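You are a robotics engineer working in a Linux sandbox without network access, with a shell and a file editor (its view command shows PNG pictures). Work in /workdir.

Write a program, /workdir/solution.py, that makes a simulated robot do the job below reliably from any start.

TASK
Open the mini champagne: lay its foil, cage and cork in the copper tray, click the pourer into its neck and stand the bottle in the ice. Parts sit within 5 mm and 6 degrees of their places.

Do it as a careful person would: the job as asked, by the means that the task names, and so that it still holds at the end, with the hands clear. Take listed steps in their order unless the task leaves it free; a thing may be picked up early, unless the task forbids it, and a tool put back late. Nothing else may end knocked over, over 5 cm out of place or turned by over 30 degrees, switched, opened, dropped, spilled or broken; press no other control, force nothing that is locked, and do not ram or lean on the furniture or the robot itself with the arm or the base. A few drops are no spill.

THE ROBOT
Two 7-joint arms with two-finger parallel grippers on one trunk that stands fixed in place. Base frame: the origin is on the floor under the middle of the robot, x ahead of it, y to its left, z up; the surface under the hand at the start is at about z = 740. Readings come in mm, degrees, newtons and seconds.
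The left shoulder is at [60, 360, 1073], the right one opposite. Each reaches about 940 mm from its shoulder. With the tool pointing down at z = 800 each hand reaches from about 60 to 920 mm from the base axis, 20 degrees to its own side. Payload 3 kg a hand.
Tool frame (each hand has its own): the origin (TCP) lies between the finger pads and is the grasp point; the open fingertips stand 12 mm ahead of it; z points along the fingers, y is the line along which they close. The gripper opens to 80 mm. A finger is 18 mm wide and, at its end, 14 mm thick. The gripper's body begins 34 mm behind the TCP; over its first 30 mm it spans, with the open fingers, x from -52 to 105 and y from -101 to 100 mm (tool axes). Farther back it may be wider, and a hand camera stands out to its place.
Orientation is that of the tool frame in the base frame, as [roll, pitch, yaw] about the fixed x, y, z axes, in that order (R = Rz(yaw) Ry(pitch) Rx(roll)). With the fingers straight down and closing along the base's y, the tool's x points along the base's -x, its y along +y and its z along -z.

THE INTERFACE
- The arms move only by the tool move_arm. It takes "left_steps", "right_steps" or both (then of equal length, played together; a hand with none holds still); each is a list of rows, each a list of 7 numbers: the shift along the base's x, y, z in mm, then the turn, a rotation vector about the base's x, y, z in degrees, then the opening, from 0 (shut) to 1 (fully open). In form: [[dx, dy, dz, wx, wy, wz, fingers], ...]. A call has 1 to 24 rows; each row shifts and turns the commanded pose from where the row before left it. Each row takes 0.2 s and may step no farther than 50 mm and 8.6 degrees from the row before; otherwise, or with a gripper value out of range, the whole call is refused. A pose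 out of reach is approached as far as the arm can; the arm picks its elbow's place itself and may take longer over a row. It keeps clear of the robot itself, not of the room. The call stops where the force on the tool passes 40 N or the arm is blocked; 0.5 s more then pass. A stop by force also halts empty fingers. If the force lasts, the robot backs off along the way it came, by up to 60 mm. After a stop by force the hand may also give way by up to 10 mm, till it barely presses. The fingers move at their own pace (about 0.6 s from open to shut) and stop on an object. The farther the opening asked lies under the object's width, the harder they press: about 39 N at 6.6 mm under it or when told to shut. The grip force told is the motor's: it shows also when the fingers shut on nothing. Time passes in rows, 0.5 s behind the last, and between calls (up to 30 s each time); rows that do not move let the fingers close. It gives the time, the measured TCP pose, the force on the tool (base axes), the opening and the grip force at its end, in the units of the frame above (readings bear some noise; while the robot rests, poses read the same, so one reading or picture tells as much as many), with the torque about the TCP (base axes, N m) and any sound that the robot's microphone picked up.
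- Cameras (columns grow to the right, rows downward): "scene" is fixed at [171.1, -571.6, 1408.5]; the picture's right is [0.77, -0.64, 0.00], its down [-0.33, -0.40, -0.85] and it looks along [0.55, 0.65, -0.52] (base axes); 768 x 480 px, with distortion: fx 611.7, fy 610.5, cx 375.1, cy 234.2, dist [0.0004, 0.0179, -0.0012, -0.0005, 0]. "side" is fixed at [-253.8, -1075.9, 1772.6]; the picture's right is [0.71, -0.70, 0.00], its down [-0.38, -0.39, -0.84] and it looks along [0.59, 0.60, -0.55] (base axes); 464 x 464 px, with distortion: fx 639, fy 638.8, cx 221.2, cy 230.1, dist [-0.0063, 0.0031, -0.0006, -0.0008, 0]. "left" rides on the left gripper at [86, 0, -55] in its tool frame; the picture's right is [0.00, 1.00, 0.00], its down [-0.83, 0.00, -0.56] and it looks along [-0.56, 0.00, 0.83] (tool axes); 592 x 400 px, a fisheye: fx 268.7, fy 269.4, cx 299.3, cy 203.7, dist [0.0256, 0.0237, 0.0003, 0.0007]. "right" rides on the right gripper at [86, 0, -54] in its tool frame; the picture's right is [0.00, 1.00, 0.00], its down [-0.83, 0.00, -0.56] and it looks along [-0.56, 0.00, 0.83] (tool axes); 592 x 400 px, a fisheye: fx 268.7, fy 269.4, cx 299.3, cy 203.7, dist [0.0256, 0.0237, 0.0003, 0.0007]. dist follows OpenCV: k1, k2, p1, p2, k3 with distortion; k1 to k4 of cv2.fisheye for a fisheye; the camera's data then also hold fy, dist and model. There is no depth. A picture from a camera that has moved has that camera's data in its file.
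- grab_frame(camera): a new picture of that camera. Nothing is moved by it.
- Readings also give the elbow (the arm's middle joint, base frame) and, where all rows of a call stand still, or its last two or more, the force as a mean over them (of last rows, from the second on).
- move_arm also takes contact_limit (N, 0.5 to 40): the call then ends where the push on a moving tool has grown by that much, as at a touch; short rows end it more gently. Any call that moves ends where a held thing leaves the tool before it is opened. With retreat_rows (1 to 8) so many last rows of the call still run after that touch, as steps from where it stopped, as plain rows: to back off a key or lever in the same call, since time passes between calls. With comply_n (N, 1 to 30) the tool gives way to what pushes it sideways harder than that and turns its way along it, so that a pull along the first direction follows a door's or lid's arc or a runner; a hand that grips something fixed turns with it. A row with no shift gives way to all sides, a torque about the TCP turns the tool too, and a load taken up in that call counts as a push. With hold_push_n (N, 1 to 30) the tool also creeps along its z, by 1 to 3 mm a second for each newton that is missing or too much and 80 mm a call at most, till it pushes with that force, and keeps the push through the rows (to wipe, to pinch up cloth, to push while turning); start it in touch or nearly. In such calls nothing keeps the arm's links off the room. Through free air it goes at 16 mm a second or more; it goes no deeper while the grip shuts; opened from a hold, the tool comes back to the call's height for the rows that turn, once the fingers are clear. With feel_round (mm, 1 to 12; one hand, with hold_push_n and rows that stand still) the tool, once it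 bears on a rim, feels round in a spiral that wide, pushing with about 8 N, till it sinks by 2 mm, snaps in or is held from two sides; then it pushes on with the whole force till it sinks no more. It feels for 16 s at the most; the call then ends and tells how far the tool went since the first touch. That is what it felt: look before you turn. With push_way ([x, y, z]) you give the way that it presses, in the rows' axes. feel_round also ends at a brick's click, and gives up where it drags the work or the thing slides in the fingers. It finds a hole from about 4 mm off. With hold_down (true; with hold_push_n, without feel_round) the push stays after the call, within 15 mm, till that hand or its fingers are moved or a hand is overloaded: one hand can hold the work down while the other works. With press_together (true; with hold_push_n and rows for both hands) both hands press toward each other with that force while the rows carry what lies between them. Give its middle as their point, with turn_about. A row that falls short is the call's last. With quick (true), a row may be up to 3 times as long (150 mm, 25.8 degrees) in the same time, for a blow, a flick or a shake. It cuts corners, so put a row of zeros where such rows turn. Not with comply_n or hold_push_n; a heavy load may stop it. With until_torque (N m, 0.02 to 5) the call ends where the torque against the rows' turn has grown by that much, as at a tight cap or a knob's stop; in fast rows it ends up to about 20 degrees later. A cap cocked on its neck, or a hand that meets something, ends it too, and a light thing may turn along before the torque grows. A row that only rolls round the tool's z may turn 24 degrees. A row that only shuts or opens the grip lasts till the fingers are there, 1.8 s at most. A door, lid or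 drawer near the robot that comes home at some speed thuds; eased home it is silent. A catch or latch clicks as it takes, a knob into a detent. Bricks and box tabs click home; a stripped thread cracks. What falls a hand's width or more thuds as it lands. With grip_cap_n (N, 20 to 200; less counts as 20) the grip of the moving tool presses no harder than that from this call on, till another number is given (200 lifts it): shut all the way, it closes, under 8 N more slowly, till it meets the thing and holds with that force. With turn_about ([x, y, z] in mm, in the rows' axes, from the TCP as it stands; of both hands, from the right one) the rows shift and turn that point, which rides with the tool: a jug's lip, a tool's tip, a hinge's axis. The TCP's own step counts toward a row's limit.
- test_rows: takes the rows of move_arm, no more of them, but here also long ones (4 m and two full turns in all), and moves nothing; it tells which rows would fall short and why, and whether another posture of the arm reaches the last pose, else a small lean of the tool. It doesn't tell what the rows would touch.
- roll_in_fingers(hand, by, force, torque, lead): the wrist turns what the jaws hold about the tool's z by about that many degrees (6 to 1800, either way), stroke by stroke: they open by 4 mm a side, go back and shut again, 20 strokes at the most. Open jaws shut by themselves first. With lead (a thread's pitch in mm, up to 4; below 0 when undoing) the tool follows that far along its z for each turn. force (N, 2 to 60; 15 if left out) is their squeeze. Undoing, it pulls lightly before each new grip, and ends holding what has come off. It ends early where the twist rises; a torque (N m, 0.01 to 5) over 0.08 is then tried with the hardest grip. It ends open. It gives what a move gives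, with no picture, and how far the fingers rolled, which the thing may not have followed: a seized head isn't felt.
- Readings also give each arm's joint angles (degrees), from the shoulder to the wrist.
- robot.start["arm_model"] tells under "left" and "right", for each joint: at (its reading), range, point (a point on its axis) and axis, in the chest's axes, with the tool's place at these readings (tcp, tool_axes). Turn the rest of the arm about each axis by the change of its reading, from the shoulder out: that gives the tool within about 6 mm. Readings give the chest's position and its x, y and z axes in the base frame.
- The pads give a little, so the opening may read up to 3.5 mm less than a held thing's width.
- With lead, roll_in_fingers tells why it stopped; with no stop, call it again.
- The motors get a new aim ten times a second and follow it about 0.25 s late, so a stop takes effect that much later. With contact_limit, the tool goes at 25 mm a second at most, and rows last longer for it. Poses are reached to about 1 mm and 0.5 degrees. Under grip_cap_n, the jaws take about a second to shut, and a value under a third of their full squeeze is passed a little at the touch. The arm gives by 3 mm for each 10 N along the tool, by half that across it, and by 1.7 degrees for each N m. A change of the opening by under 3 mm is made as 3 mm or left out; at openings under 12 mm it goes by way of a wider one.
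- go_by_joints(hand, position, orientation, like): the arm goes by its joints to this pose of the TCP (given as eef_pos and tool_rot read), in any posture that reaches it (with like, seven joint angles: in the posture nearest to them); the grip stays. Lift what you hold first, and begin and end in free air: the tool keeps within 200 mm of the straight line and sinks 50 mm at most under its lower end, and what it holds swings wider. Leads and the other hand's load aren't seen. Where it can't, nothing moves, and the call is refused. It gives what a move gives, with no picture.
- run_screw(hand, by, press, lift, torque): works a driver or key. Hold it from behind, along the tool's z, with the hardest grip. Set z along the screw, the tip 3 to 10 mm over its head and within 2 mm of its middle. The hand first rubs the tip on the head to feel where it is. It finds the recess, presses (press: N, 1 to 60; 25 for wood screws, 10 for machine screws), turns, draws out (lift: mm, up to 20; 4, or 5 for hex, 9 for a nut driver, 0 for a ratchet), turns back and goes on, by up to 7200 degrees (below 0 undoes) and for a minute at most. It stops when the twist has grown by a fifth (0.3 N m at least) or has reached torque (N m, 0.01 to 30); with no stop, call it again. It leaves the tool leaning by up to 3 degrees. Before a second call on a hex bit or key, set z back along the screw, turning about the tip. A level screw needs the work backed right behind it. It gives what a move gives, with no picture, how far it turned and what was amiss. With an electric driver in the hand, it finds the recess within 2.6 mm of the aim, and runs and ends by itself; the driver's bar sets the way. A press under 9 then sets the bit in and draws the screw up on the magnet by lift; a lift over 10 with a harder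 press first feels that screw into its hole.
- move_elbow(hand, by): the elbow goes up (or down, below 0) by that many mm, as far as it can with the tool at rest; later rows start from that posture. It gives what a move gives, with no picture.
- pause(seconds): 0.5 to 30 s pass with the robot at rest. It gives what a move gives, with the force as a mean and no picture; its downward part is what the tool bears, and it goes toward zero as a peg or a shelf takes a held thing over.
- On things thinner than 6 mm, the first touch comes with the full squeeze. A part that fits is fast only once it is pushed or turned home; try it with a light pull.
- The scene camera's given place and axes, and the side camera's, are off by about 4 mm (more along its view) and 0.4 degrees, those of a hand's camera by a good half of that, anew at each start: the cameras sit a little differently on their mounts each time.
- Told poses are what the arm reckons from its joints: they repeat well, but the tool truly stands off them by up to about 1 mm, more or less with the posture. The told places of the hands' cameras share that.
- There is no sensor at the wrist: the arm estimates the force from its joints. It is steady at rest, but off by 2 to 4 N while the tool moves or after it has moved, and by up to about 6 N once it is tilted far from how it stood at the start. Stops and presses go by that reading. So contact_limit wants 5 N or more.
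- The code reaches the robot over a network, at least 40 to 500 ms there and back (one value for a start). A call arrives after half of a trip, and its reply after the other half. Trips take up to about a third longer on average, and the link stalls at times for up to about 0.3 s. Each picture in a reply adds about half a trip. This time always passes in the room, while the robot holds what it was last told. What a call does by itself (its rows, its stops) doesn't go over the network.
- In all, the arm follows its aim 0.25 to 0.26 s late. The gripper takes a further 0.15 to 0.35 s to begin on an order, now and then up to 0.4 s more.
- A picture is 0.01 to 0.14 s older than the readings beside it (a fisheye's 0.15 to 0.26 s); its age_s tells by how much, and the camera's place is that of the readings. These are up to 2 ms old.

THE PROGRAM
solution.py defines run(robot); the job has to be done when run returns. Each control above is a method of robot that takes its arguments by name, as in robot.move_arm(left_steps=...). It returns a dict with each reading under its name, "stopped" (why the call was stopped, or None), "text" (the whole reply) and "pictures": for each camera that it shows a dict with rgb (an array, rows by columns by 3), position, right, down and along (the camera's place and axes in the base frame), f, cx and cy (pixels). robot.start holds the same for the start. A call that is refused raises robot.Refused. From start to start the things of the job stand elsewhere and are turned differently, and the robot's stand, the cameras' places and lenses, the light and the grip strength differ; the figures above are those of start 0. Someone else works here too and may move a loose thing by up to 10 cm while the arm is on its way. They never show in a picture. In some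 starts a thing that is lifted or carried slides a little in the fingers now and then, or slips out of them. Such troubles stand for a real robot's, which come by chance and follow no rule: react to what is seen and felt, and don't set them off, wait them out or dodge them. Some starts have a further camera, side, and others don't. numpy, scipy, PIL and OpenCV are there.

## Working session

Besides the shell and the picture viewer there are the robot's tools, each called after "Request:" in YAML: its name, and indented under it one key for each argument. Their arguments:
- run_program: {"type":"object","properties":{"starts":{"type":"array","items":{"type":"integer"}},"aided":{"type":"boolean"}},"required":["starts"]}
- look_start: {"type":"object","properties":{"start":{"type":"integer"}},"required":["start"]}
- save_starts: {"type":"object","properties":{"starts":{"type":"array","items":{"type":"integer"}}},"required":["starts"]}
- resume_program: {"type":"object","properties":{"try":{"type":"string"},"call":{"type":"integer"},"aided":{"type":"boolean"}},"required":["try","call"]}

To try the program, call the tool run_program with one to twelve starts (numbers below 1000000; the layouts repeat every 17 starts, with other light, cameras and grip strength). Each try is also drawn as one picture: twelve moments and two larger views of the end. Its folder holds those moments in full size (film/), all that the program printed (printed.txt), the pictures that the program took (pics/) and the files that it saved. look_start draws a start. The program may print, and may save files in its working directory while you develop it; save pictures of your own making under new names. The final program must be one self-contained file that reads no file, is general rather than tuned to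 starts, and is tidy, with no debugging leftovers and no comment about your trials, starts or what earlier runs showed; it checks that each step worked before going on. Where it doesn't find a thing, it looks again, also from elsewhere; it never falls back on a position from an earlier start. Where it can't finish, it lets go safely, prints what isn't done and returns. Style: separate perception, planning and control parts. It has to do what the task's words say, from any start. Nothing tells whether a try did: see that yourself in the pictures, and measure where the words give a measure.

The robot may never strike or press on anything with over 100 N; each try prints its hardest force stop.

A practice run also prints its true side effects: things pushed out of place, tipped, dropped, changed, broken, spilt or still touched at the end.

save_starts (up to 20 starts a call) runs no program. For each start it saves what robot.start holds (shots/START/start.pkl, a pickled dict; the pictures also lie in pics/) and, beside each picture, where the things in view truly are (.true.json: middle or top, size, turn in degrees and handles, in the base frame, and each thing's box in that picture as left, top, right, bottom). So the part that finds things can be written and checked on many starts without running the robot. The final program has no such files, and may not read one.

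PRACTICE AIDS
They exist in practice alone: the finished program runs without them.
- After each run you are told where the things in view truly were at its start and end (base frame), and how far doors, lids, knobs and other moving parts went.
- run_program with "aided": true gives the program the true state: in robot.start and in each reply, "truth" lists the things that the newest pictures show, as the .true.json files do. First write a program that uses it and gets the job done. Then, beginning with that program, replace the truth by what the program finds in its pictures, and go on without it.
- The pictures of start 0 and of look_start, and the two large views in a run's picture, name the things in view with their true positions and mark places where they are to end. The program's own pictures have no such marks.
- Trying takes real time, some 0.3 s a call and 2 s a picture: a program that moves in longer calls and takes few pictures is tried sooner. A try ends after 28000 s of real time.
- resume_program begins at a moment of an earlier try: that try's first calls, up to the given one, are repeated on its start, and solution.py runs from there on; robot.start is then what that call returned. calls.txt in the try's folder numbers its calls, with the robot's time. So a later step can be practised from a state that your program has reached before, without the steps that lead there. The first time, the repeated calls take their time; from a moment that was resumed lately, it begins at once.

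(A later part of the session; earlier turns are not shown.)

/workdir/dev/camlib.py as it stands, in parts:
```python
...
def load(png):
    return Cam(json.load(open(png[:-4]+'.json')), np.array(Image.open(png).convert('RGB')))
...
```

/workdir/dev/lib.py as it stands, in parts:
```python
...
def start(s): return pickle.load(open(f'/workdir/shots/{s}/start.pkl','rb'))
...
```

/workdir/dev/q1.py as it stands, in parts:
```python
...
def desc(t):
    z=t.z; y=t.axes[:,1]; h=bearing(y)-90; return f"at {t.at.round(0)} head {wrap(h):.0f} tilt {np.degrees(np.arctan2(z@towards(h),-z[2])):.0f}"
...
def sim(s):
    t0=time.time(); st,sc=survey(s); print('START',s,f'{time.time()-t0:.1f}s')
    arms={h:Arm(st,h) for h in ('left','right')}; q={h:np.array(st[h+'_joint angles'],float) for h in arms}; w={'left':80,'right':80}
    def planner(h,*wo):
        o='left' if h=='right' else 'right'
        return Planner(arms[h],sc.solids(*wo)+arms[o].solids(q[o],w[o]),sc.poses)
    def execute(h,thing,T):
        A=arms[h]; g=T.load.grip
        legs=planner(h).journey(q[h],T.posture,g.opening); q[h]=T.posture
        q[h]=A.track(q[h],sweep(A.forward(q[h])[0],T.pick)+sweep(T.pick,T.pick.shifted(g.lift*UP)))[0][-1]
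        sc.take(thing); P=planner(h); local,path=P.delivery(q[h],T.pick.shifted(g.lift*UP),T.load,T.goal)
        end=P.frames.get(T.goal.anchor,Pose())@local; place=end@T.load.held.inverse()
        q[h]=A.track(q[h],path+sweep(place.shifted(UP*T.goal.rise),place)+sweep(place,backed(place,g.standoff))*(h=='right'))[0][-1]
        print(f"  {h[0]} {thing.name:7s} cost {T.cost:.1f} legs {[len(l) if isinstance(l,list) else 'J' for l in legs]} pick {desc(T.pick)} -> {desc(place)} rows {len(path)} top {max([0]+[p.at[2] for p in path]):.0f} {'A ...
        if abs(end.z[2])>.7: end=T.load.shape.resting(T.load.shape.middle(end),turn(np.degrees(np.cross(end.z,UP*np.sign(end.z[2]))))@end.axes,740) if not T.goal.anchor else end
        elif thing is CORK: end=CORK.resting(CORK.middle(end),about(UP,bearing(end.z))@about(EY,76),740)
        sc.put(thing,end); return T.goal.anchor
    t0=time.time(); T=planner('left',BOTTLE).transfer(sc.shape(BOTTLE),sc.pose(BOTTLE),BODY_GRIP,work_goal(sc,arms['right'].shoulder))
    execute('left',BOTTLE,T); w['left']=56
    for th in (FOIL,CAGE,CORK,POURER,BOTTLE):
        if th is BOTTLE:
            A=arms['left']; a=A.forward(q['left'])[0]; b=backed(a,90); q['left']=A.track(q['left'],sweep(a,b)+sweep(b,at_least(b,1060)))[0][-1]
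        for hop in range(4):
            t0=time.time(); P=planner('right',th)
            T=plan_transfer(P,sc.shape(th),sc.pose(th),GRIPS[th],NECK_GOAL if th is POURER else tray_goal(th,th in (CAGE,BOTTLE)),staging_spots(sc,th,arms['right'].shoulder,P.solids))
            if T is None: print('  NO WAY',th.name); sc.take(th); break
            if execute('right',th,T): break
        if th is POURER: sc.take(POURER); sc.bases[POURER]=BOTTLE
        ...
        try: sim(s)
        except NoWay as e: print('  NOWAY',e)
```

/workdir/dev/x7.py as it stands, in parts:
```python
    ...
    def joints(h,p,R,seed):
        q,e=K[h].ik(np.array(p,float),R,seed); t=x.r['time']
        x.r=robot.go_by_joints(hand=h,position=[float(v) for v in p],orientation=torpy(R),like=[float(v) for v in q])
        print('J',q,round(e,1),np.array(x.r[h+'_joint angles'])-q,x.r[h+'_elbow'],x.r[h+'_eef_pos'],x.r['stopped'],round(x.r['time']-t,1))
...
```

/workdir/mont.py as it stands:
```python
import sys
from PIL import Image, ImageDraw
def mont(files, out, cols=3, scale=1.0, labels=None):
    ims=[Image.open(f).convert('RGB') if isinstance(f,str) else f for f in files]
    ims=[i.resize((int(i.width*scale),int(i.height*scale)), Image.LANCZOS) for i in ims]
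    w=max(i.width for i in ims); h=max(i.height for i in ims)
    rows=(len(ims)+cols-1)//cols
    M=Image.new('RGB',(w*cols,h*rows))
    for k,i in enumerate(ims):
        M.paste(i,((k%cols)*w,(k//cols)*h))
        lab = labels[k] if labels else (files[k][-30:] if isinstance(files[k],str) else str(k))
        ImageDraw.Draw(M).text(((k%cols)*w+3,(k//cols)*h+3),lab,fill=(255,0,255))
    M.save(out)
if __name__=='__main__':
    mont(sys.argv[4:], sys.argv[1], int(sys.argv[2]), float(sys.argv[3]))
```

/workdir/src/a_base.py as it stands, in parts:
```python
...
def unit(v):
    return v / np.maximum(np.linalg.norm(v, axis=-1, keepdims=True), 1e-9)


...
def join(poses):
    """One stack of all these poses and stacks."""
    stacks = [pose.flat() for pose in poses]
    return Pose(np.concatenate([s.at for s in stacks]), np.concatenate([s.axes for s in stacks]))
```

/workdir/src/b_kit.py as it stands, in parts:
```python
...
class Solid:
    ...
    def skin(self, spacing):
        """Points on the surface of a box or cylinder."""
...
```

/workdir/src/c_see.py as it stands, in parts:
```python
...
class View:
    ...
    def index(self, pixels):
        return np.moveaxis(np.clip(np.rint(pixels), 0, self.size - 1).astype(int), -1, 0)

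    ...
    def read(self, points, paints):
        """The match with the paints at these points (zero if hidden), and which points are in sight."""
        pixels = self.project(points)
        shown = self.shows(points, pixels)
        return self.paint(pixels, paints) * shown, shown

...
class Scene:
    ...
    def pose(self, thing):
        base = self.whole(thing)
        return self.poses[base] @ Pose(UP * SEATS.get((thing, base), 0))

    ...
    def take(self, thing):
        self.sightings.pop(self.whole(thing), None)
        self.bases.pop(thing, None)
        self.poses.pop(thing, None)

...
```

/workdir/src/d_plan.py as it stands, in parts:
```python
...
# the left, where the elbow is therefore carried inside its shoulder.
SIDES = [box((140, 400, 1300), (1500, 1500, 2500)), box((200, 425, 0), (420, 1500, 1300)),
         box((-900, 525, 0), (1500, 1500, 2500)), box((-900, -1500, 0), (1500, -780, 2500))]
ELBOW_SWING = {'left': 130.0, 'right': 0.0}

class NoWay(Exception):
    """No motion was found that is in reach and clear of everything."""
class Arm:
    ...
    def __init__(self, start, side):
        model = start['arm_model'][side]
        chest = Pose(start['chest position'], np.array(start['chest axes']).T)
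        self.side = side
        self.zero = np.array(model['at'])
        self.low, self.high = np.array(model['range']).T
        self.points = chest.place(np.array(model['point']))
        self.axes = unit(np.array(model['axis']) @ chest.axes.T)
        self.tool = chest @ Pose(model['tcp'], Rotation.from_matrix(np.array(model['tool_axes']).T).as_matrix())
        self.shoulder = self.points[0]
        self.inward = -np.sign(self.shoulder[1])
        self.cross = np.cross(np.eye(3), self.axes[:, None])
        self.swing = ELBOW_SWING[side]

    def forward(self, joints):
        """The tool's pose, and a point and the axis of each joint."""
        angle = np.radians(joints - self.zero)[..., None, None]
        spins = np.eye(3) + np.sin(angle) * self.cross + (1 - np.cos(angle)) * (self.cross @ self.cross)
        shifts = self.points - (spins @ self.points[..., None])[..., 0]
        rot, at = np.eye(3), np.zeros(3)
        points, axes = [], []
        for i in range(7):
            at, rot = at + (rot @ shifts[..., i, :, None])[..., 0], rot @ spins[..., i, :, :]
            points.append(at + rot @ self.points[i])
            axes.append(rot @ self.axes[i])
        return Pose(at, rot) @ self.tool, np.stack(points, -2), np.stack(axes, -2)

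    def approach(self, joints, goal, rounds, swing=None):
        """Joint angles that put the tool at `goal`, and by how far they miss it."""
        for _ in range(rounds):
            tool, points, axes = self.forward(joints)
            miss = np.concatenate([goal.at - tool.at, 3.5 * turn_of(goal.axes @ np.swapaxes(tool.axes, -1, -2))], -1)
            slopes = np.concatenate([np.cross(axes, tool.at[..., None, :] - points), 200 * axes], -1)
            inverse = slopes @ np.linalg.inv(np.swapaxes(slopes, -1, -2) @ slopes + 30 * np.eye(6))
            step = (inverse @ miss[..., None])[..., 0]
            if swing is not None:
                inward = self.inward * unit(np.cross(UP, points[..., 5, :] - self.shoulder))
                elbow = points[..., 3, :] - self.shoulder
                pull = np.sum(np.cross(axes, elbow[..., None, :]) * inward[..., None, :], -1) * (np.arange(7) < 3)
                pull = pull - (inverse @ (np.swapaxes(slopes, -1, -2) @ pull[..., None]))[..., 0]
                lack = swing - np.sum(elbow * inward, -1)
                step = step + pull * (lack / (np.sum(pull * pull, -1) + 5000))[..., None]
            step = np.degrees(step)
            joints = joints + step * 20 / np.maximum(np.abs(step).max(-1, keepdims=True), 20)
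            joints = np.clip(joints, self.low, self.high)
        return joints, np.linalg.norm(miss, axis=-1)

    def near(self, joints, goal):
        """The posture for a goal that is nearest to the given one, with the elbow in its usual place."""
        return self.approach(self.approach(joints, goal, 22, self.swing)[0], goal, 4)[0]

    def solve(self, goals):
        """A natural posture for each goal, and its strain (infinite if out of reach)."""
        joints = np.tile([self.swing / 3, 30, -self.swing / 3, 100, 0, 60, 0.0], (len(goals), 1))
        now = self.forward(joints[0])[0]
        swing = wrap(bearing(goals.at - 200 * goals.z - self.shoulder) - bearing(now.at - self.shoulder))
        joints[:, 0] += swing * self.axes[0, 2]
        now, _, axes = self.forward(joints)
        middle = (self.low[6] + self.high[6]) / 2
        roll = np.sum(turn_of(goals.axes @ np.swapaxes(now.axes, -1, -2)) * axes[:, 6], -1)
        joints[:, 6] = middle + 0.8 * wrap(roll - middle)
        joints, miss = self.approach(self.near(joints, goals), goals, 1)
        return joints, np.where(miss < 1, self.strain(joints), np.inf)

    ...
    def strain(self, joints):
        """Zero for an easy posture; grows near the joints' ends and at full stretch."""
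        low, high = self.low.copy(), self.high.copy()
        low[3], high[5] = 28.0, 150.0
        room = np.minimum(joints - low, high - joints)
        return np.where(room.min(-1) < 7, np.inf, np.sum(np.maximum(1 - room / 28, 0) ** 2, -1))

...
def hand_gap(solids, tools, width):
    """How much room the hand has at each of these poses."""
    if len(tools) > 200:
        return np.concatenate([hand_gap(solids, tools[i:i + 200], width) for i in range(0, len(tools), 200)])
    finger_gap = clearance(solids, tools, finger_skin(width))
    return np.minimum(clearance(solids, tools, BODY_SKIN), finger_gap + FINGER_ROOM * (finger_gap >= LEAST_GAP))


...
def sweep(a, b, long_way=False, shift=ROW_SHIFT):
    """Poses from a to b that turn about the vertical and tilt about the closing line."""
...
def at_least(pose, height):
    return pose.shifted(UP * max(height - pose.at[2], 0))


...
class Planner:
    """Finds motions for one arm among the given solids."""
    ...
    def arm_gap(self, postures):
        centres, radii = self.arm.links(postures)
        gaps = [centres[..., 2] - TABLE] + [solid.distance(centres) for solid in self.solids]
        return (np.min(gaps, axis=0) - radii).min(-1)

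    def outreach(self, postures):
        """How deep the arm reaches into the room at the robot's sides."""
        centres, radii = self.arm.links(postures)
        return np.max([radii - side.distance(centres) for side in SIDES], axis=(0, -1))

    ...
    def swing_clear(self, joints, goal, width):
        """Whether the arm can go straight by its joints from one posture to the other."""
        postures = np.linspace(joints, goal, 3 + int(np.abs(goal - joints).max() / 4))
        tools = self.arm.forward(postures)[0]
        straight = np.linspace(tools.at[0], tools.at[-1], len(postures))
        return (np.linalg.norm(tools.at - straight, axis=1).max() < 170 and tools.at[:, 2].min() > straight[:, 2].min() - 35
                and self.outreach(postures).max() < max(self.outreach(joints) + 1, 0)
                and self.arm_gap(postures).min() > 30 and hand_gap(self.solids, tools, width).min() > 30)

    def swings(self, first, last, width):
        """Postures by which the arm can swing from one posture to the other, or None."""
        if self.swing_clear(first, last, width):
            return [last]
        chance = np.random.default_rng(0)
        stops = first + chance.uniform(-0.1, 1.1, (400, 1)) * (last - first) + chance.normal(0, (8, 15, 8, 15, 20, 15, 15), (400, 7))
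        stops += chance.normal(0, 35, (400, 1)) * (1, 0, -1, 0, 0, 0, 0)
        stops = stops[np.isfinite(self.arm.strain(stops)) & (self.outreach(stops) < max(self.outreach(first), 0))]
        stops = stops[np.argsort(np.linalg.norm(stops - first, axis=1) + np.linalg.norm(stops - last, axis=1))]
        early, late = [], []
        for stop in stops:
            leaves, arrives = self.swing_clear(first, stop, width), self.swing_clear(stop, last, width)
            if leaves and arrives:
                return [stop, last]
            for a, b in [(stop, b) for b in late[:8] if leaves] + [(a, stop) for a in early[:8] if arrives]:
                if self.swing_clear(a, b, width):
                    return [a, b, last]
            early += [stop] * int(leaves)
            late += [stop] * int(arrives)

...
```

```bash
cd /workdir/dev; python - <<'EOF'
from lib import *
import os
for s in sorted(map(int,os.listdir('../shots'))):
    st=start(s); L=st['left_eef_pos']; R=st['right_eef_pos']
    if s%17 in (1,7,13,14) or L[1]>400 or R[1]<-400 or abs(st['left_joint angles'][4])>10 or abs(st['right_joint angles'][4])>10: print(s,s%17,L,st['left_tool_rot'],st['left_elbow'],st['left_joint angles'],R,st['chest position'])
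EOF
cd ..; python -c "
from mont import mont
from PIL import Image
import glob
mont([Image.open(f) for f in sorted(glob.glob('shots/35/pics/*.png'))],'view/a.png',2)"
```

```text
1 1 [542.8, 253.4, 1208.0] [180.0, 0.0, -180.0] [72.0, 351.1, 1399.0] [6.7, -12.2, 5.2, 112.0, 1.1, 80.2, 11.6] [537.1, -203.7, 1197.6] [0.1, 0.1, 1073.1]
7 7 [493.3, 150.4, 1129.5] [180.0, 0.0, 180.0] [61.0, 349.0, 1399.0] [18.1, -13.7, 7.1, 125.0, 1.8, 68.6, 24.4] [459.0, -296.8, 1146.5] [-0.1, -0.0, 1073.2]
13 13 [630.6, 214.0, 1136.1] [179.9, 0.0, -180.0] [166.8, 335.1, 1380.0] [9.2, 5.1, 5.4, 102.5, -0.6, 72.5, 14.7] [456.5, -242.7, 1104.8] [0.0, -0.1, 1072.9]
14 14 [525.4, 153.2, 1157.0] [-180.0, 0.0, 180.0] [86.2, 344.0, 1397.9] [18.8, -9.4, 4.8, 116.5, 0.8, 72.9, 23.3] [539.6, -253.8, 1162.7] [0.1, -0.1, 1073.1]
18 1 [490.6, 175.6, 1126.8] [179.9, -0.1, 180.0] [49.0, 349.0, 1399.0] [12.9, -16.0, 9.4, 127.5, 2.7, 68.5, 21.0] [505.9, -244.4, 1171.2] [-0.0, 0.0, 1073.2]
24 7 [450.5, 180.4, 1103.8] [-180.0, 0.0, -179.9] [16.1, 361.9, 1397.0] [16.6, -22.1, 7.3, 136.7, 3.1, 65.3, 22.2] [486.7, -278.4, 1160.8] [-0.1, -0.1, 1073.0]
30 13 [552.6, 194.4, 1194.3] [-180.0, 0.0, -180.0] [94.9, 343.0, 1397.1] [11.1, -7.8, 7.0, 109.3, 1.0, 78.5, 17.8] [567.2, -215.4, 1162.2] [-0.1, -0.1, 1073.0]
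31 14 [495.5, 231.2, 1116.4] [179.9, 0.0, -179.9] [37.0, 350.1, 1399.0] [6.9, -18.2, 8.8, 131.2, 2.9, 66.9, 14.2] [516.9, -294.6, 1156.2] [0.2, -0.0, 1072.9]
35 1 [532.3, 811.0, 1214.0] [179.9, 0.0, 180.0] [274.0, 424.8, 1311.0] [4.0, 37.3, -74.6, 70.6, 36.0, 96.4, -62.2] [502.7, -187.6, 1101.7] [0.0, -0.0, 1073.0]
41 7 [503.9, 183.1, 1173.6] [179.9, 0.0, 179.9] [52.9, 348.0, 1399.0] [11.6, -15.2, 9.1, 119.9, 2.3, 75.2, 19.7] [484.3, -269.9, 1116.8] [0.1, 0.1, 1072.9]
47 13 [467.1, 221.5, 1125.3] [-180.0, 0.1, 180.0] [10.8, 355.0, 1396.0] [9.1, -22.9, 8.6, 134.2, 3.6, 68.5, 15.8] [545.5, -247.7, 1127.5] [-0.1, -0.0, 1072.9]
48 14 [553.0, 206.1, 1151.2] [-180.0, 0.0, -180.0] [95.0, 344.0, 1397.1] [10.3, -8.0, 6.7, 115.8, 1.0, 72.2, 16.6] [572.9, -250.2, 1119.6] [-0.1, -0.2, 1072.8]
52 1 [548.0, 243.7, 1181.1] [-180.0, 0.0, 180.0] [79.0, 348.0, 1398.9] [5.7, -11.0, 7.0, 114.6, 1.4, 76.3, 12.3] [477.2, -252.8, 1115.8] [-0.0, -0.1, 1073.0]
58 7 [468.4, 127.0, 1143.9] [180.0, 0.0, 180.0] [46.9, 352.1, 1399.2] [20.1, -16.2, 8.7, 125.2, 2.6, 70.8, 27.6] [571.0, -379.7, 1138.3] [-0.0, 0.0, 1073.0]
64 13 [590.2, 243.2, 1172.8] [-180.0, 0.0, 180.0] [121.0, 343.9, 1393.8] [5.5, -3.6, 6.7, 107.7, 0.4, 75.9, 12.1] [535.3, -295.1, 1179.3] [-0.1, 0.1, 1073.0]
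65 14 [582.9, 166.6, 1146.3] [-180.0, 0.0, 180.0] [133.0, 333.0, 1389.9] [15.4, -0.8, 4.9, 108.3, 0.1, 72.5, 20.3] [483.8, -182.4, 1118.4] [-0.0, -0.1, 1073.0]
69 1 [659.7, 215.4, 1147.5] [179.9, -0.1, -179.9] [194.0, 331.1, 1370.0] [10.0, 10.1, 3.9, 94.2, -0.8, 75.8, 14.1] [584.2, -241.3, 1172.3] [0.0, -0.0, 1073.0]
75 7 [455.4, 167.3, 1113.3] [180.0, 0.0, -180.0] [24.0, 361.8, 1398.0] [18.4, -20.6, 6.9, 133.9, 2.6, 66.6, 23.8] [609.1, -337.3, 1106.8] [0.0, 0.0, 1072.9]
```

View /workdir/view/a.png

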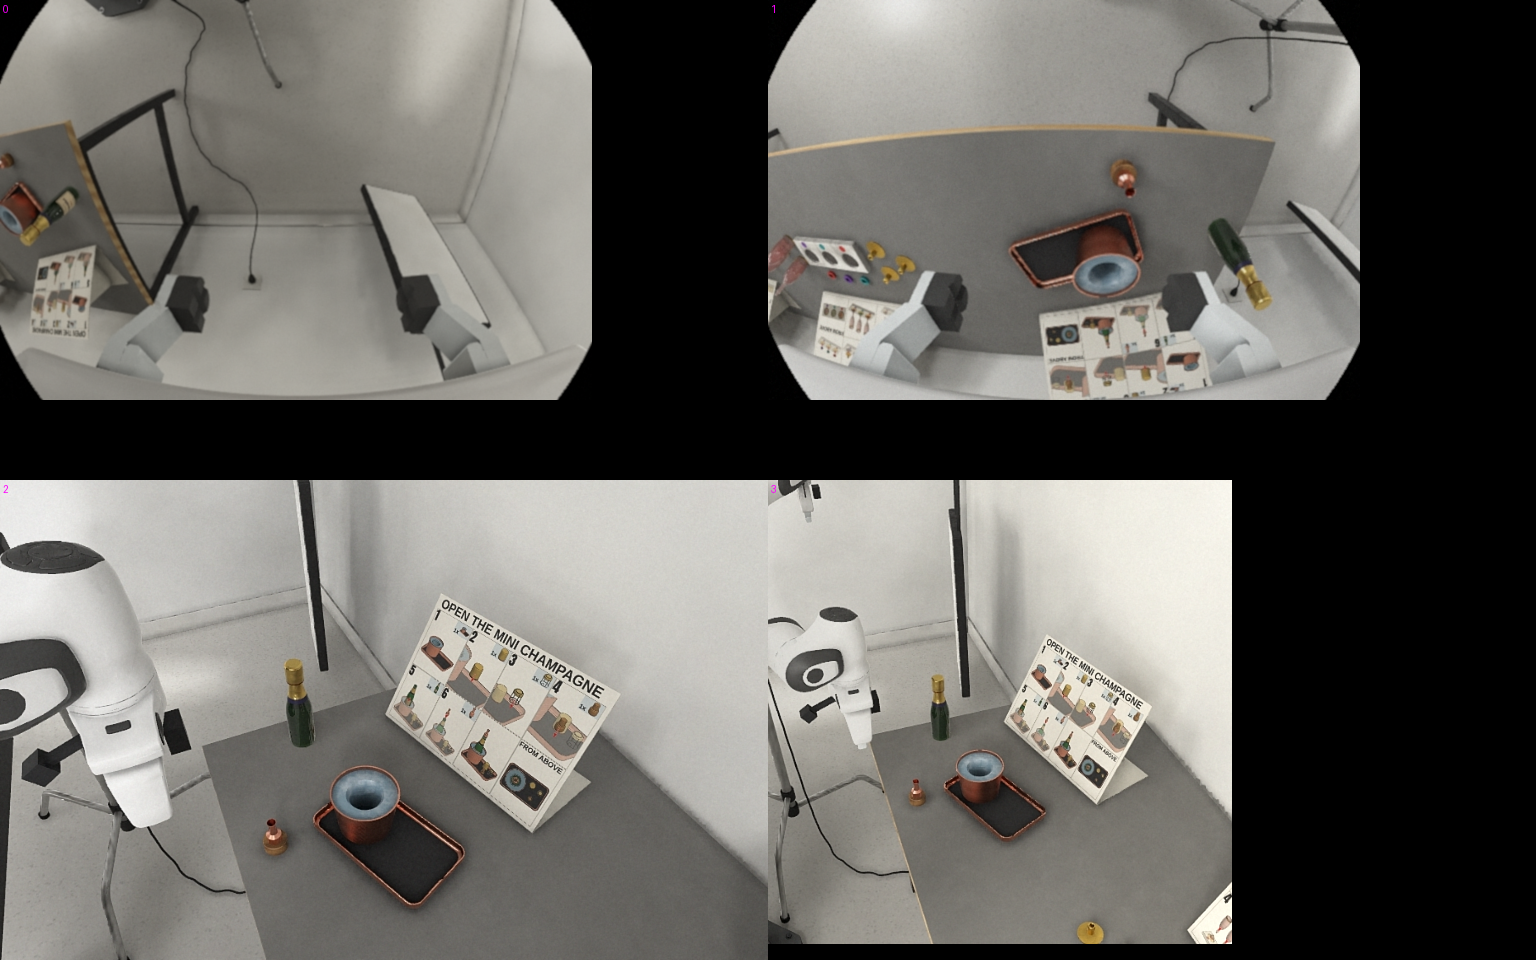

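```bash
cd /workdir
python - <<'EOF'
p='src/d_plan.py'; s=open(p).read()
s=s.replace("ELBOW_SWING = {'left': 130.0, 'right': 0.0}","ELBOW_SWING = {'left': 165.0, 'right': 0.0}")
s=s.replace("SIDES = [box((140, 400, 1300), (1500, 1500, 2500)), box((200, 425, 0), (420, 1500, 1300)),","SIDES = [box((160, 375, 1360), (1500, 1500, 2500)), box((140, 425, 900), (400, 1500, 1360)),")
s=s.replace("""        self.swing = ELBOW_SWING[side]
""","""        self.swing = ELBOW_SWING[side]
        self.seed = np.array([self.swing / 4, 35, -self.swing / 4, 100, 0, 60, 0])
        if self.swing and start[side + '_joint angles'][1] < 0:
            # The same posture by way of the shoulder's back: the elbow need not pass over the top to get there.
            self.seed = self.seed * (1, -1, 1, 1, 1, 1, 1) + (-180, 0, 180, 0, 0, 0, 0)
""")
s=s.replace("joints = np.tile([self.swing / 3, 30, -self.swing / 3, 100, 0, 60, 0.0], (len(goals), 1))","joints = np.tile(self.seed, (len(goals), 1))")
open(p,'w').write(s)
EOF
cd dev; time python q1.py 2 7 69 35
```

```text
  bottle err [ 0.11 -1.53] 1.0
START 2 2.3s
  l bottle  cost 1.5 legs [0, 'J', 4] pick at [603. 146. 823.] head 108 tilt -90 -> at [579. 133. 823.] head 110 tilt -90 rows 1 top 828  lean 0 0.9s
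  r foil    cost 1.3 legs [12] pick at [580. 130. 945.] head -60 tilt -15 -> at [816. -94. 781.] head -61 tilt -15 rows 16 top 1003 ANCHOR lean 6 4.1s
  NOWAY the right arm has no clear way
  bottle err [-0.09 -0.89] -2.0
START 7 2.0s
  l bottle  cost 2.8 legs [0, 'J', 'J', 4] pick at [708.  64. 823.] head 106 tilt -90 -> at [669.  33. 823.] head 100 tilt -90 rows 2 top 828  lean 0 0.8s
  r foil    cost 1.7 legs [21] pick at [670.  30. 945.] head 120 tilt -23 -> at [ 857. -123.  782.] head 121 tilt -23 rows 13 top 1003 ANCHOR lean 12 3.3s
  NO WAY cage
  NO WAY cork
  r pourer  cost 0.4 legs [4, 'J', 4] pick at [ 685. -141.  781.] head -170 tilt -0 -> at [670.  30. 950.] head -170 tilt 0 rows 10 top 980 ANCHOR lean 0 0.8s
  r bottle  cost 5.1 legs [3, 'J', 'J', 5] pick at [670.  30. 916.] head -90 tilt -90 -> at [ 720. -390.  916.] head -89 tilt -90 rows 17 top 966  lean 0 1.0s
  r bottle  cost 5.0 legs [1] pick at [ 720. -390.  916.] head -89 tilt -90 -> at [ 720. -390.  916.] head -89 tilt -90 rows 1 top 926  lean 0 0.9s
  r bottle  cost 5.0 legs [1] pick at [ 720. -390.  916.] head -89 tilt -90 -> at [ 720. -390.  916.] head -89 tilt -90 rows 1 top 926  lean 0 1.0s
  r bottle  cost 5.0 legs [1] pick at [ 720. -390.  916.] head -89 tilt -90 -> at [ 720. -390.  916.] head -89 tilt -90 rows 1 top 926  lean 0 1.0s
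  bottle err [-0.03  0.81] 1.0
START 69 2.1sTraceback (most recent call last):
  File "/workdir/dev/q1.py", line 47, in <module>
    try: sim(s)
         ~~~^^^
  File "/workdir/dev/q1.py", line 35, in sim
    execute('left',BOTTLE,T); w['left']=56
    ~~~~~~~^^^^^^^^^^^^^^^^^
  File "/workdir/dev/q1.py", line 24, in execute
    A=arms[h]; g=T.load.grip
                 ^^^^^^
AttributeError: 'NoneType' object has no attribute 'load'

real	0m46.510s
user	0m47.735s
sys	0m0.654s
```

```bash
cd /workdir/dev; cat > dbg.py <<'EOF'
import lib
from lib import *
from collections import Counter
LOG=Counter(); VERB=[False]
_f=Planner.follow
def why(self,joints,path,width,load,spare):
    if not path: return 'ok'
    q=joints; ps=[]
    for i,g in enumerate(path):
        r,miss=self.arm.approach(q,g,4)
        if miss>1.5: return f'miss'
        if np.abs(r-q).max()>25: return 'jump j%d'%(np.abs(r-q).argmax()+1)
        if self.arm.strain(r)==np.inf:
            lo,hi=self.arm.low.copy(),self.arm.high.copy(); lo[3]=28; hi[5]=150
            return 'limit j%d'%(np.minimum(r-lo,hi-r).argmin()+1)
        ps.append(q:=r)
    ps=np.array(ps); t=join(path)
    if self.outreach(ps).max()>max(self.outreach(joints),0): return 'outreach'
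    if hand_gap(self.solids,t,width).min()-spare<LEAST_GAP: return 'hand'
    if self.arm_gap(ps).min()/2-spare<LEAST_GAP: return 'arm'
    if load and load.gap(self.solids,t).min()-spare<LEAST_GAP: return 'load'
    return 'ok'
def follow(self,joints,path,width,load=None,spare=0.0):
    r=_f(self,joints,path,width,load,spare)
    fr=sys._getframe(1); key=f'{fr.f_code.co_name}:{fr.f_lineno}'
    LOG[key+' '+('ok' if r[0]<np.inf else why(self,joints,path,width,load,spare))]+=1
    return r
_s=Planner.stations
def stations(self,tools,width):
    r=_s(self,tools,width); LOG[f'{sys._getframe(1).f_code.co_name} {r[0].shape} n={np.isfinite(r[0]).sum()} min={r[0].min():.1f}']+=1; return r
def on(): Planner.follow=follow; Planner.stations=stations
def dump():
    for k,v in LOG.items(): print('       |',k,v)
    LOG.clear()
def render(groups,path='../view/a.png',centre=(650,0,860),s=0.9):
    """top, front and side views of lists of solids"""
    ims=[]
    for ax in (np.array([[0,-1,0],[-1,0,0]]),np.array([[0,-1,0],[0,0,-1]]),np.array([[1,0,0],[0,0,-1]])):
        im=np.full((800,800,3),255,np.uint8)
        for solids,col in zip(groups,[(90,90,90),(220,0,0),(0,0,220),(0,160,0),(200,120,0)]):
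            for so in solids:
                if so.pad>0:
                    u=(so.pose.at-centre)@ax.T*s+400; cv2.circle(im,tuple(int(v) for v in u),int(so.pad*s),col,1)
                else:
                    u=((so.skin(8)-centre)@ax.T*s+400).astype(np.int32); cv2.polylines(im,[cv2.convexHull(u)],True,col,1)
        ims.append(Image.fromarray(im))
    mont(ims,path,3)
EOF
python - <<'EOF'
s=open('q1.py').read()
s=s.replace("from lib import *","from lib import *\nimport dbg\nif os.environ.get('V'): dbg.on()")
s=s.replace("    def execute(h,thing,T):\n","    def execute(h,thing,T):\n        dbg.dump()\n        if T is None: raise NoWay('no transfer')\n")
s=s.replace("if T is None: print('  NO WAY',th.name); sc.take(th); break","if T is None: dbg.dump(); print('  NO WAY',th.name); sc.take(th); break")
s=s.replace("except NoWay as e: print('  NOWAY',e)","except NoWay as e: dbg.dump(); print('  NOWAY',e)")
s=s.replace("        sc.put(thing,end); return","        dbg.LOG.clear(); sc.put(thing,end); return")
s=s.replace("t0:.1f}s\")\n        if abs","t0:.1f}s q {q[h].round().astype(int)}\")\n        if abs")
open('q1.py','w').write(s)
EOF
V=1 python q1.py 69 2
```

```text
  bottle err [-0.03  0.81] 1.0
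START 69 2.3s
       | pickings (1, 36, 1) n=2 min=3.2 1
       | placings (16, 36, 1) n=124 min=0.6 1
       | transfer:449 ok 4
       | transfer:450 ok 4
       | route:317 limit j2 17
       | route:317 limit j5 6
       | route:317 jump j4 5
       | route:317 miss 16
       | route:317 jump j7 3
       | route:317 jump j5 1
  NOWAY no transfer
  bottle err [ 0.11 -1.53] 1.0
START 2 2.1s
       | pickings (1, 36, 1) n=10 min=0.6 1
       | placings (16, 36, 1) n=141 min=0.6 1
       | transfer:449 ok 1
       | transfer:450 ok 1
       | route:317 ok 1
       | carriage:420 ok 2
  l bottle  cost 1.5 legs [0, 'J', 4] pick at [603. 146. 823.] head 108 tilt -90 -> at [579. 133. 823.] head 110 tilt -90 rows 1 top 828  lean 0 1.3s q [-129  -53  137  130  138  110   27]
       | pickings (1, 36, 45) n=611 min=0.0 2
       | placings (1, 36, 34) n=1 min=1.1 1
       | transfer:449 ok 5
       | transfer:450 ok 6
       | route:317 hand 5
       | route:317 ok 10
       | carriage:420 ok 10
       | transfer:449 hand 1
       | placings (7, 36, 34) n=93 min=0.0 1
  r foil    cost 1.3 legs [12] pick at [580. 130. 945.] head -60 tilt -15 -> at [816. -94. 781.] head -61 tilt -15 rows 16 top 1003 ANCHOR lean 6 3.9s q [17 66 -3 50 21 63 66]
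       | pickings (1, 36, 46) n=449 min=0.0 1
       | placings (1, 36, 29) n=24 min=0.1 1
       | transfer:449 ok 1
       | transfer:450 ok 1
       | route:317 hand 1
       | route:317 ok 1
       | carriage:420 ok 2
       | route:317 miss 1
       | route:317 limit j7 2
       | route:317 limit j4 9
       | journey:362 ok 4
       | journey:364 ok 5
       | journey:362 miss 1
  NOWAY the right arm has no clear way
```

```bash
cd /workdir; python - <<'EOF'
p='src/d_plan.py'; s=open(p).read()
s=s.replace("ELBOW_SWING = {'left': 165.0, 'right': 0.0}","ELBOW_SWING = {'left': 0.55, 'right': 0.0}     # sine of its angle off the vertical")
a=s.index("        self.seed = np.array("); b=s.index("    def forward(")
s=s[:a]+"\n"+s[b:]
s=s.replace("joints = np.tile(self.seed, (len(goals), 1))","joints = np.tile([70 * self.swing, 35, -70 * self.swing, 100, 0, 60, 0], (len(goals), 1))")
s=s.replace('''                inward = self.inward * unit(np.cross(UP, points[..., 5, :] - self.shoulder))
                elbow = points[..., 3, :] - self.shoulder
''','''                elbow, wrist = points[..., 3, :] - self.shoulder, unit(points[..., 5, :] - self.shoulder)
                inward = self.inward * unit(np.cross(UP, wrist))
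''').replace("lack = swing - np.sum(elbow * inward, -1)","lack = swing * np.linalg.norm(np.cross(elbow, wrist), axis=-1) - np.sum(elbow * inward, -1)")
s=s.replace('''        stops = first + chance.uniform(-0.1, 1.1, (400, 1)) * (last - first) + chance.normal(0, (8, 15, 8, 15, 20, 15, 15), (400, 7))
        stops += chance.normal(0, 35, (400, 1)) * (1, 0, -1, 0, 0, 0, 0)
''','''        stops = first + chance.uniform(-0.1, 1.1, (1500, 1)) * (last - first) + chance.normal(0, (30, 15, 8, 15, 20, 15, 15), (1500, 7))
        stops += chance.normal(0, 25, (1500, 1)) * (1, 0, -1, 0, 0, 0, 0)
''')
s=s.replace('''        tools = self.arm.forward(postures)[0]
        straight = np.linspace(tools.at[0], tools.at[-1], len(postures))
        return (np.linalg.norm(tools.at - straight, axis=1).max() < 170 and tools.at[:, 2].min() > straight[:, 2].min() - 35
                and self.outreach(postures).max() < max(self.outreach(joints) + 1, 0)
''','''        tools, outreach = self.arm.forward(postures)[0], self.outreach(postures)
        straight = np.linspace(tools.at[0], tools.at[-1], len(postures))
        return (np.linalg.norm(tools.at - straight, axis=1).max() < 170 and tools.at[:, 2].min() > straight[:, 2].min() - 35
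                and outreach.max() < max(outreach[0] + 1, 0)
''')
open(p,'w').write(s)
EOF
cd dev; python - <<'EOF'
s=open('dbg.py').read()
s=s.replace("def on(): ","""_c=Planner.swing_clear
def swing_clear(self,a,b,width):
    r=_c(self,a,b,width); k='ok'
    if not r:
        ps=np.linspace(a,b,3+int(np.abs(b-a).max()/4)); t=self.arm.forward(ps)[0]; o=self.outreach(ps); st=np.linspace(t.at[0],t.at[-1],len(ps))
        k='dev' if np.linalg.norm(t.at-st,axis=1).max()>=170 else 'sink' if t.at[:,2].min()<=st[:,2].min()-35 else 'out' if o.max()>=max(o[0]+1,0) else 'arm' if self.arm_gap(ps).min()<=30 else 'hand'
    LOG['swing '+k]+=1; return r
def on(): Planner.swing_clear=swing_clear; """)
open('dbg.py','w').write(s)
s=open('q1.py').read()
s=s.replace("[len(l) if isinstance(l,list) else 'J' for l in legs]","[len(l) if isinstance(l,list) else (l.round().astype(int).tolist() if h=='left' else 'J') for l in legs]")
open('q1.py','w').write(s)
EOF
V=1 python q1.py 69 2 | cut -c1-250
```

```text
  bottle err [-0.03  0.81] 1.0
START 69 2.3s
       | pickings (1, 36, 1) n=10 min=0.6 1
       | placings (16, 36, 1) n=175 min=0.6 1
       | transfer:445 ok 1
       | transfer:446 ok 1
       | route:313 ok 1
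       | carriage:416 ok 2
  l bottle  cost 2.0 legs [0, [24, 35, -39, 106, 81, 77, 36], [42, 46, -50, 114, 133, 97, 45], 4] pick at [766. 150. 823.] head 118 tilt -90 -> at [629.  73. 823.] head 110 tilt -90 rows 5 top 828  lean 0 1.3s q [ 47  52 -34 119 139  98  29]
       | pickings (1, 36, 45) n=708 min=-0.0 2
       | placings (1, 36, 34) n=0 min=inf 1
       | placings (7, 36, 34) n=69 min=0.0 1
       | transfer:445 ok 2
       | transfer:446 ok 2
       | route:313 hand 2
       | route:313 ok 2
       | carriage:416 ok 4
  r foil    cost 1.5 legs [13] pick at [630.  70. 945.] head -70 tilt -15 -> at [ 863. -192.  782.] head -79 tilt -15 rows 14 top 994 ANCHOR lean 12 3.5s q [10 62 -3 60 24 49 71]
       | pickings (1, 36, 46) n=542 min=-0.0 1
       | placings (1, 36, 29) n=11 min=0.5 1
       | transfer:445 ok 1
       | transfer:446 ok 1
       | route:313 hand 1
       | route:313 ok 1
       | carriage:416 ok 2
  r cage    cost 1.2 legs [19] pick at [630.  70. 944.] head 20 tilt -15 -> at [ 882. -245.  773.] head 151 tilt -15 rows 22 top 989 ANCHOR lean 0 1.3s q [   4   65   10   56  -24   49 -130]
       | pickings (1, 36, 87) n=799 min=0.0 4
       | placings (1, 36, 49) n=0 min=inf 1
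       | placings (7, 36, 49) n=0 min=inf 1
       | pickings (1, 36, 87) n=318 min=0.0 1
       | placings (7, 36, 11) n=312 min=0.0 1
       | placings (5, 36, 49) n=0 min=inf 1
       | pickings (36, 36, 87) n=982 min=0.0 1
       | placings (5, 36, 32) n=63 min=0.2 1
       | placings (36, 36, 49) n=562 min=-0.0 1
       | transfer:445 ok 1
       | transfer:446 ok 1
       | route:313 ok 1
       | carriage:416 ok 2
  r cork    cost 3.1 legs [4, 'J', 'J', 1] pick at [632.  67. 940.] head -60 tilt -90 -> at [ 666. -342.  757.] head -60 tilt 0 rows 14 top 966  lean 90 8.2s q [ 38  41 -36 112  38  39  38]
       | pickings (1, 36, 87) n=30 min=0.0 3
       | placings (1, 36, 30) n=0 min=inf 1
       | placings (7, 36, 30) n=0 min=inf 1
       | pickings (1, 36, 87) n=319 min=0.0 1
       | placings (7, 36, 11) n=312 min=0.0 1
       | placings (5, 36, 30) n=62 min=0.2 1
       | transfer:445 ok 1
       | transfer:446 ok 1
       | route:313 ok 1
       | carriage:416 ok 2
  r cork    cost 2.4 legs [30] pick at [ 678. -364.  758.] head 120 tilt 29 -> at [ 670. -371.  776.] head 121 tilt -59 rows 13 top 801  lean 164 1.9s q [ 77  70 -62 126  -9  13 -74]
       | pickings (1, 36, 87) n=317 min=0.0 1
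       | placings (1, 36, 11) n=80 min=0.0 1
       | transfer:445 ok 1
       | transfer:446 ok 1
       | route:313 ok 1
       | carriage:416 ok 2
  r cork    cost 0.2 legs [5, 'J', 'J', 4] pick at [ 673. -374.  772.] head 51 tilt 15 -> at [ 815. -239.  776.] head 51 tilt 15 rows 6 top 811 ANCHOR lean 180 0.6s q [ 12  50  -6  83  24  39 -61]
       | pickings (1, 36, 39) n=258 min=0.0 1
       | placings (1, 36, 13) n=318 min=-0.0 1
       | transfer:445 ok 1
       | transfer:446 ok 1
       | route:313 hand 1
       | route:313 ok 2
       | carriage:416 ok 2
  r pourer  cost 0.4 legs [4, 'J', 4] pick at [634. -91. 781.] head -10 tilt 0 -> at [630.  70. 950.] head -10 tilt 0 rows 10 top 980 ANCHOR lean 0 0.8s q [35 33  3 81 -2 65 48]
       | pickings (1, 36, 2) n=19 min=0.5 2
       | placings (1, 36, 2) n=14 min=0.5 2
       | pickings (1, 36, 2) n=32 min=0.5 1
       | placings (1, 36, 2) n=32 min=0.5 1
       | transfer:445 ok 1
       | transfer:446 ok 1
       | route:313 load 3
       | route:313 ok 1
       | carriage:416 ok 2
       | route:313 limit j6 5
       | route:313 jump j7 1
       | route:313 limit j7 6
       | journey:358 ok 3
       | journey:360 ok 5
       | journey:358 hand 2
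  NOWAY the right arm has no clear way
  bottle err [ 0.11 -1.53] 1.0
START 2 2.0s
       | pickings (1, 36, 1) n=14 min=0.6 1
       | placings (16, 36, 1) n=194 min=0.6 1
       | transfer:445 ok 1
       | transfer:446 ok 1
       | route:313 ok 1
       | carriage:416 ok 2
  l bottle  cost 1.5 legs [0, [89, -8, -22, 94, -20, 80, -9], [45, 23, -51, 136, 105, 114, 36], [56, 38, -63, 137, 120, 112, 34], 4] pick at [603. 146. 823.] head 108 tilt -90 -> at [579. 133. 823.] head 110 tilt -90 rows 1 top 828  lean 0 8.2s q [ 4
       | pickings (1, 36, 45) n=635 min=0.0 2
       | placings (1, 36, 34) n=1 min=1.1 1
       | transfer:445 ok 6
       | transfer:446 ok 6
       | route:313 hand 6
       | route:313 ok 12
       | carriage:416 ok 12
       | placings (7, 36, 34) n=93 min=0.0 1
  r foil    cost 1.3 legs [12] pick at [580. 130. 945.] head -60 tilt -15 -> at [816. -94. 781.] head -61 tilt -15 rows 16 top 1003 ANCHOR lean 6 3.8s q [17 66 -3 50 21 63 66]
       | pickings (1, 36, 46) n=467 min=0.0 1
       | placings (1, 36, 29) n=24 min=0.1 1
       | transfer:445 ok 1
       | transfer:446 ok 1
       | route:313 hand 1
       | route:313 ok 1
       | carriage:416 ok 2
       | route:313 miss 1
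       | route:313 limit j7 2
       | route:313 limit j4 9
       | journey:358 ok 4
       | journey:360 ok 5
       | journey:358 miss 1
  NOWAY the right arm has no clear way
```

```bash
cd /workdir/dev; cat > q3.py <<'EOF'
from q1 import *
_j=Planner.journey
def journey(self,joints,posture,width):
    try: return _j(self,joints,posture,width)
    except NoWay:
        start, goal = self.arm.forward(joints)[0], self.arm.forward(posture)[0]
        print(joints.round(),posture.round(),desc(start),desc(goal))
        for height in TABLE + np.array([220, 280, 160, 340, 0]):
            a, b = at_least(start, height), at_least(goal, height)
            rise_cost, first = self.follow(joints, sweep(start, a), width)
            last = self.arm.near(posture, b)
            sink_cost, reached = self.follow(last, [b] + sweep(b, goal), width)
            print(height,rise_cost,sink_cost,reached,hand_gap(self.solids, join([a, b]), width))
        dbg.render([self.solids,self.arm.solids(joints,width),self.arm.solids(posture,width)])
        raise
Planner.journey=journey
sim(int(sys.argv[1]))
EOF
python q3.py 2 2>&1 | cut -c1-200 | head -12
```

```text
  bottle err [ 0.11 -1.53] 1.0
START 2 2.1s
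  l bottle  cost 1.5 legs [0, [89, -8, -22, 94, -20, 80, -9], [45, 23, -51, 136, 105, 114, 36], [56, 38, -63, 137, 120, 112, 34], 4] pick at [603. 146. 823.] head 108 tilt -90 -> at [579. 133. 823.] h
  r foil    cost 1.3 legs [12] pick at [580. 130. 945.] head -60 tilt -15 -> at [816. -94. 781.] head -61 tilt -15 rows 16 top 1003 ANCHOR lean 6 3.8s q [17 66 -3 50 21 63 66]
[17. 66. -3. 50. 21. 63. 66.] [  43.   24.   -0.  102.    3.   39. -189.] at [ 818. -108.  829.] head -61 tilt -15 at [572. 120. 992.] head -130 tilt -15
960.0 0.0820128026330194 0.08307232609963854 [  42.9    24.08    0.02  101.82    2.88   39.24 -189.07] [35.   26.26]
1020.0 0.44457913790176595 0.08256421550836726 [  42.84   24.08    0.08  101.82    2.84   39.24 -189.05] [35.   25.18]
900.0 0.02696423581143864 0.08307232609963854 [  42.9    24.08    0.02  101.82    2.88   39.24 -189.07] [35.   26.26]
1080.0 inf 0.08181562427603677 [  42.76   24.08    0.18  101.82    2.78   39.24 -189.01] [35.  19.1]
740.0 0.0 0.08307232609963854 [  42.9    24.08    0.02  101.82    2.88   39.24 -189.07] [31.75 26.26]
Traceback (most recent call last):
  File "/workdir/dev/q3.py", line 17, in <module>
```

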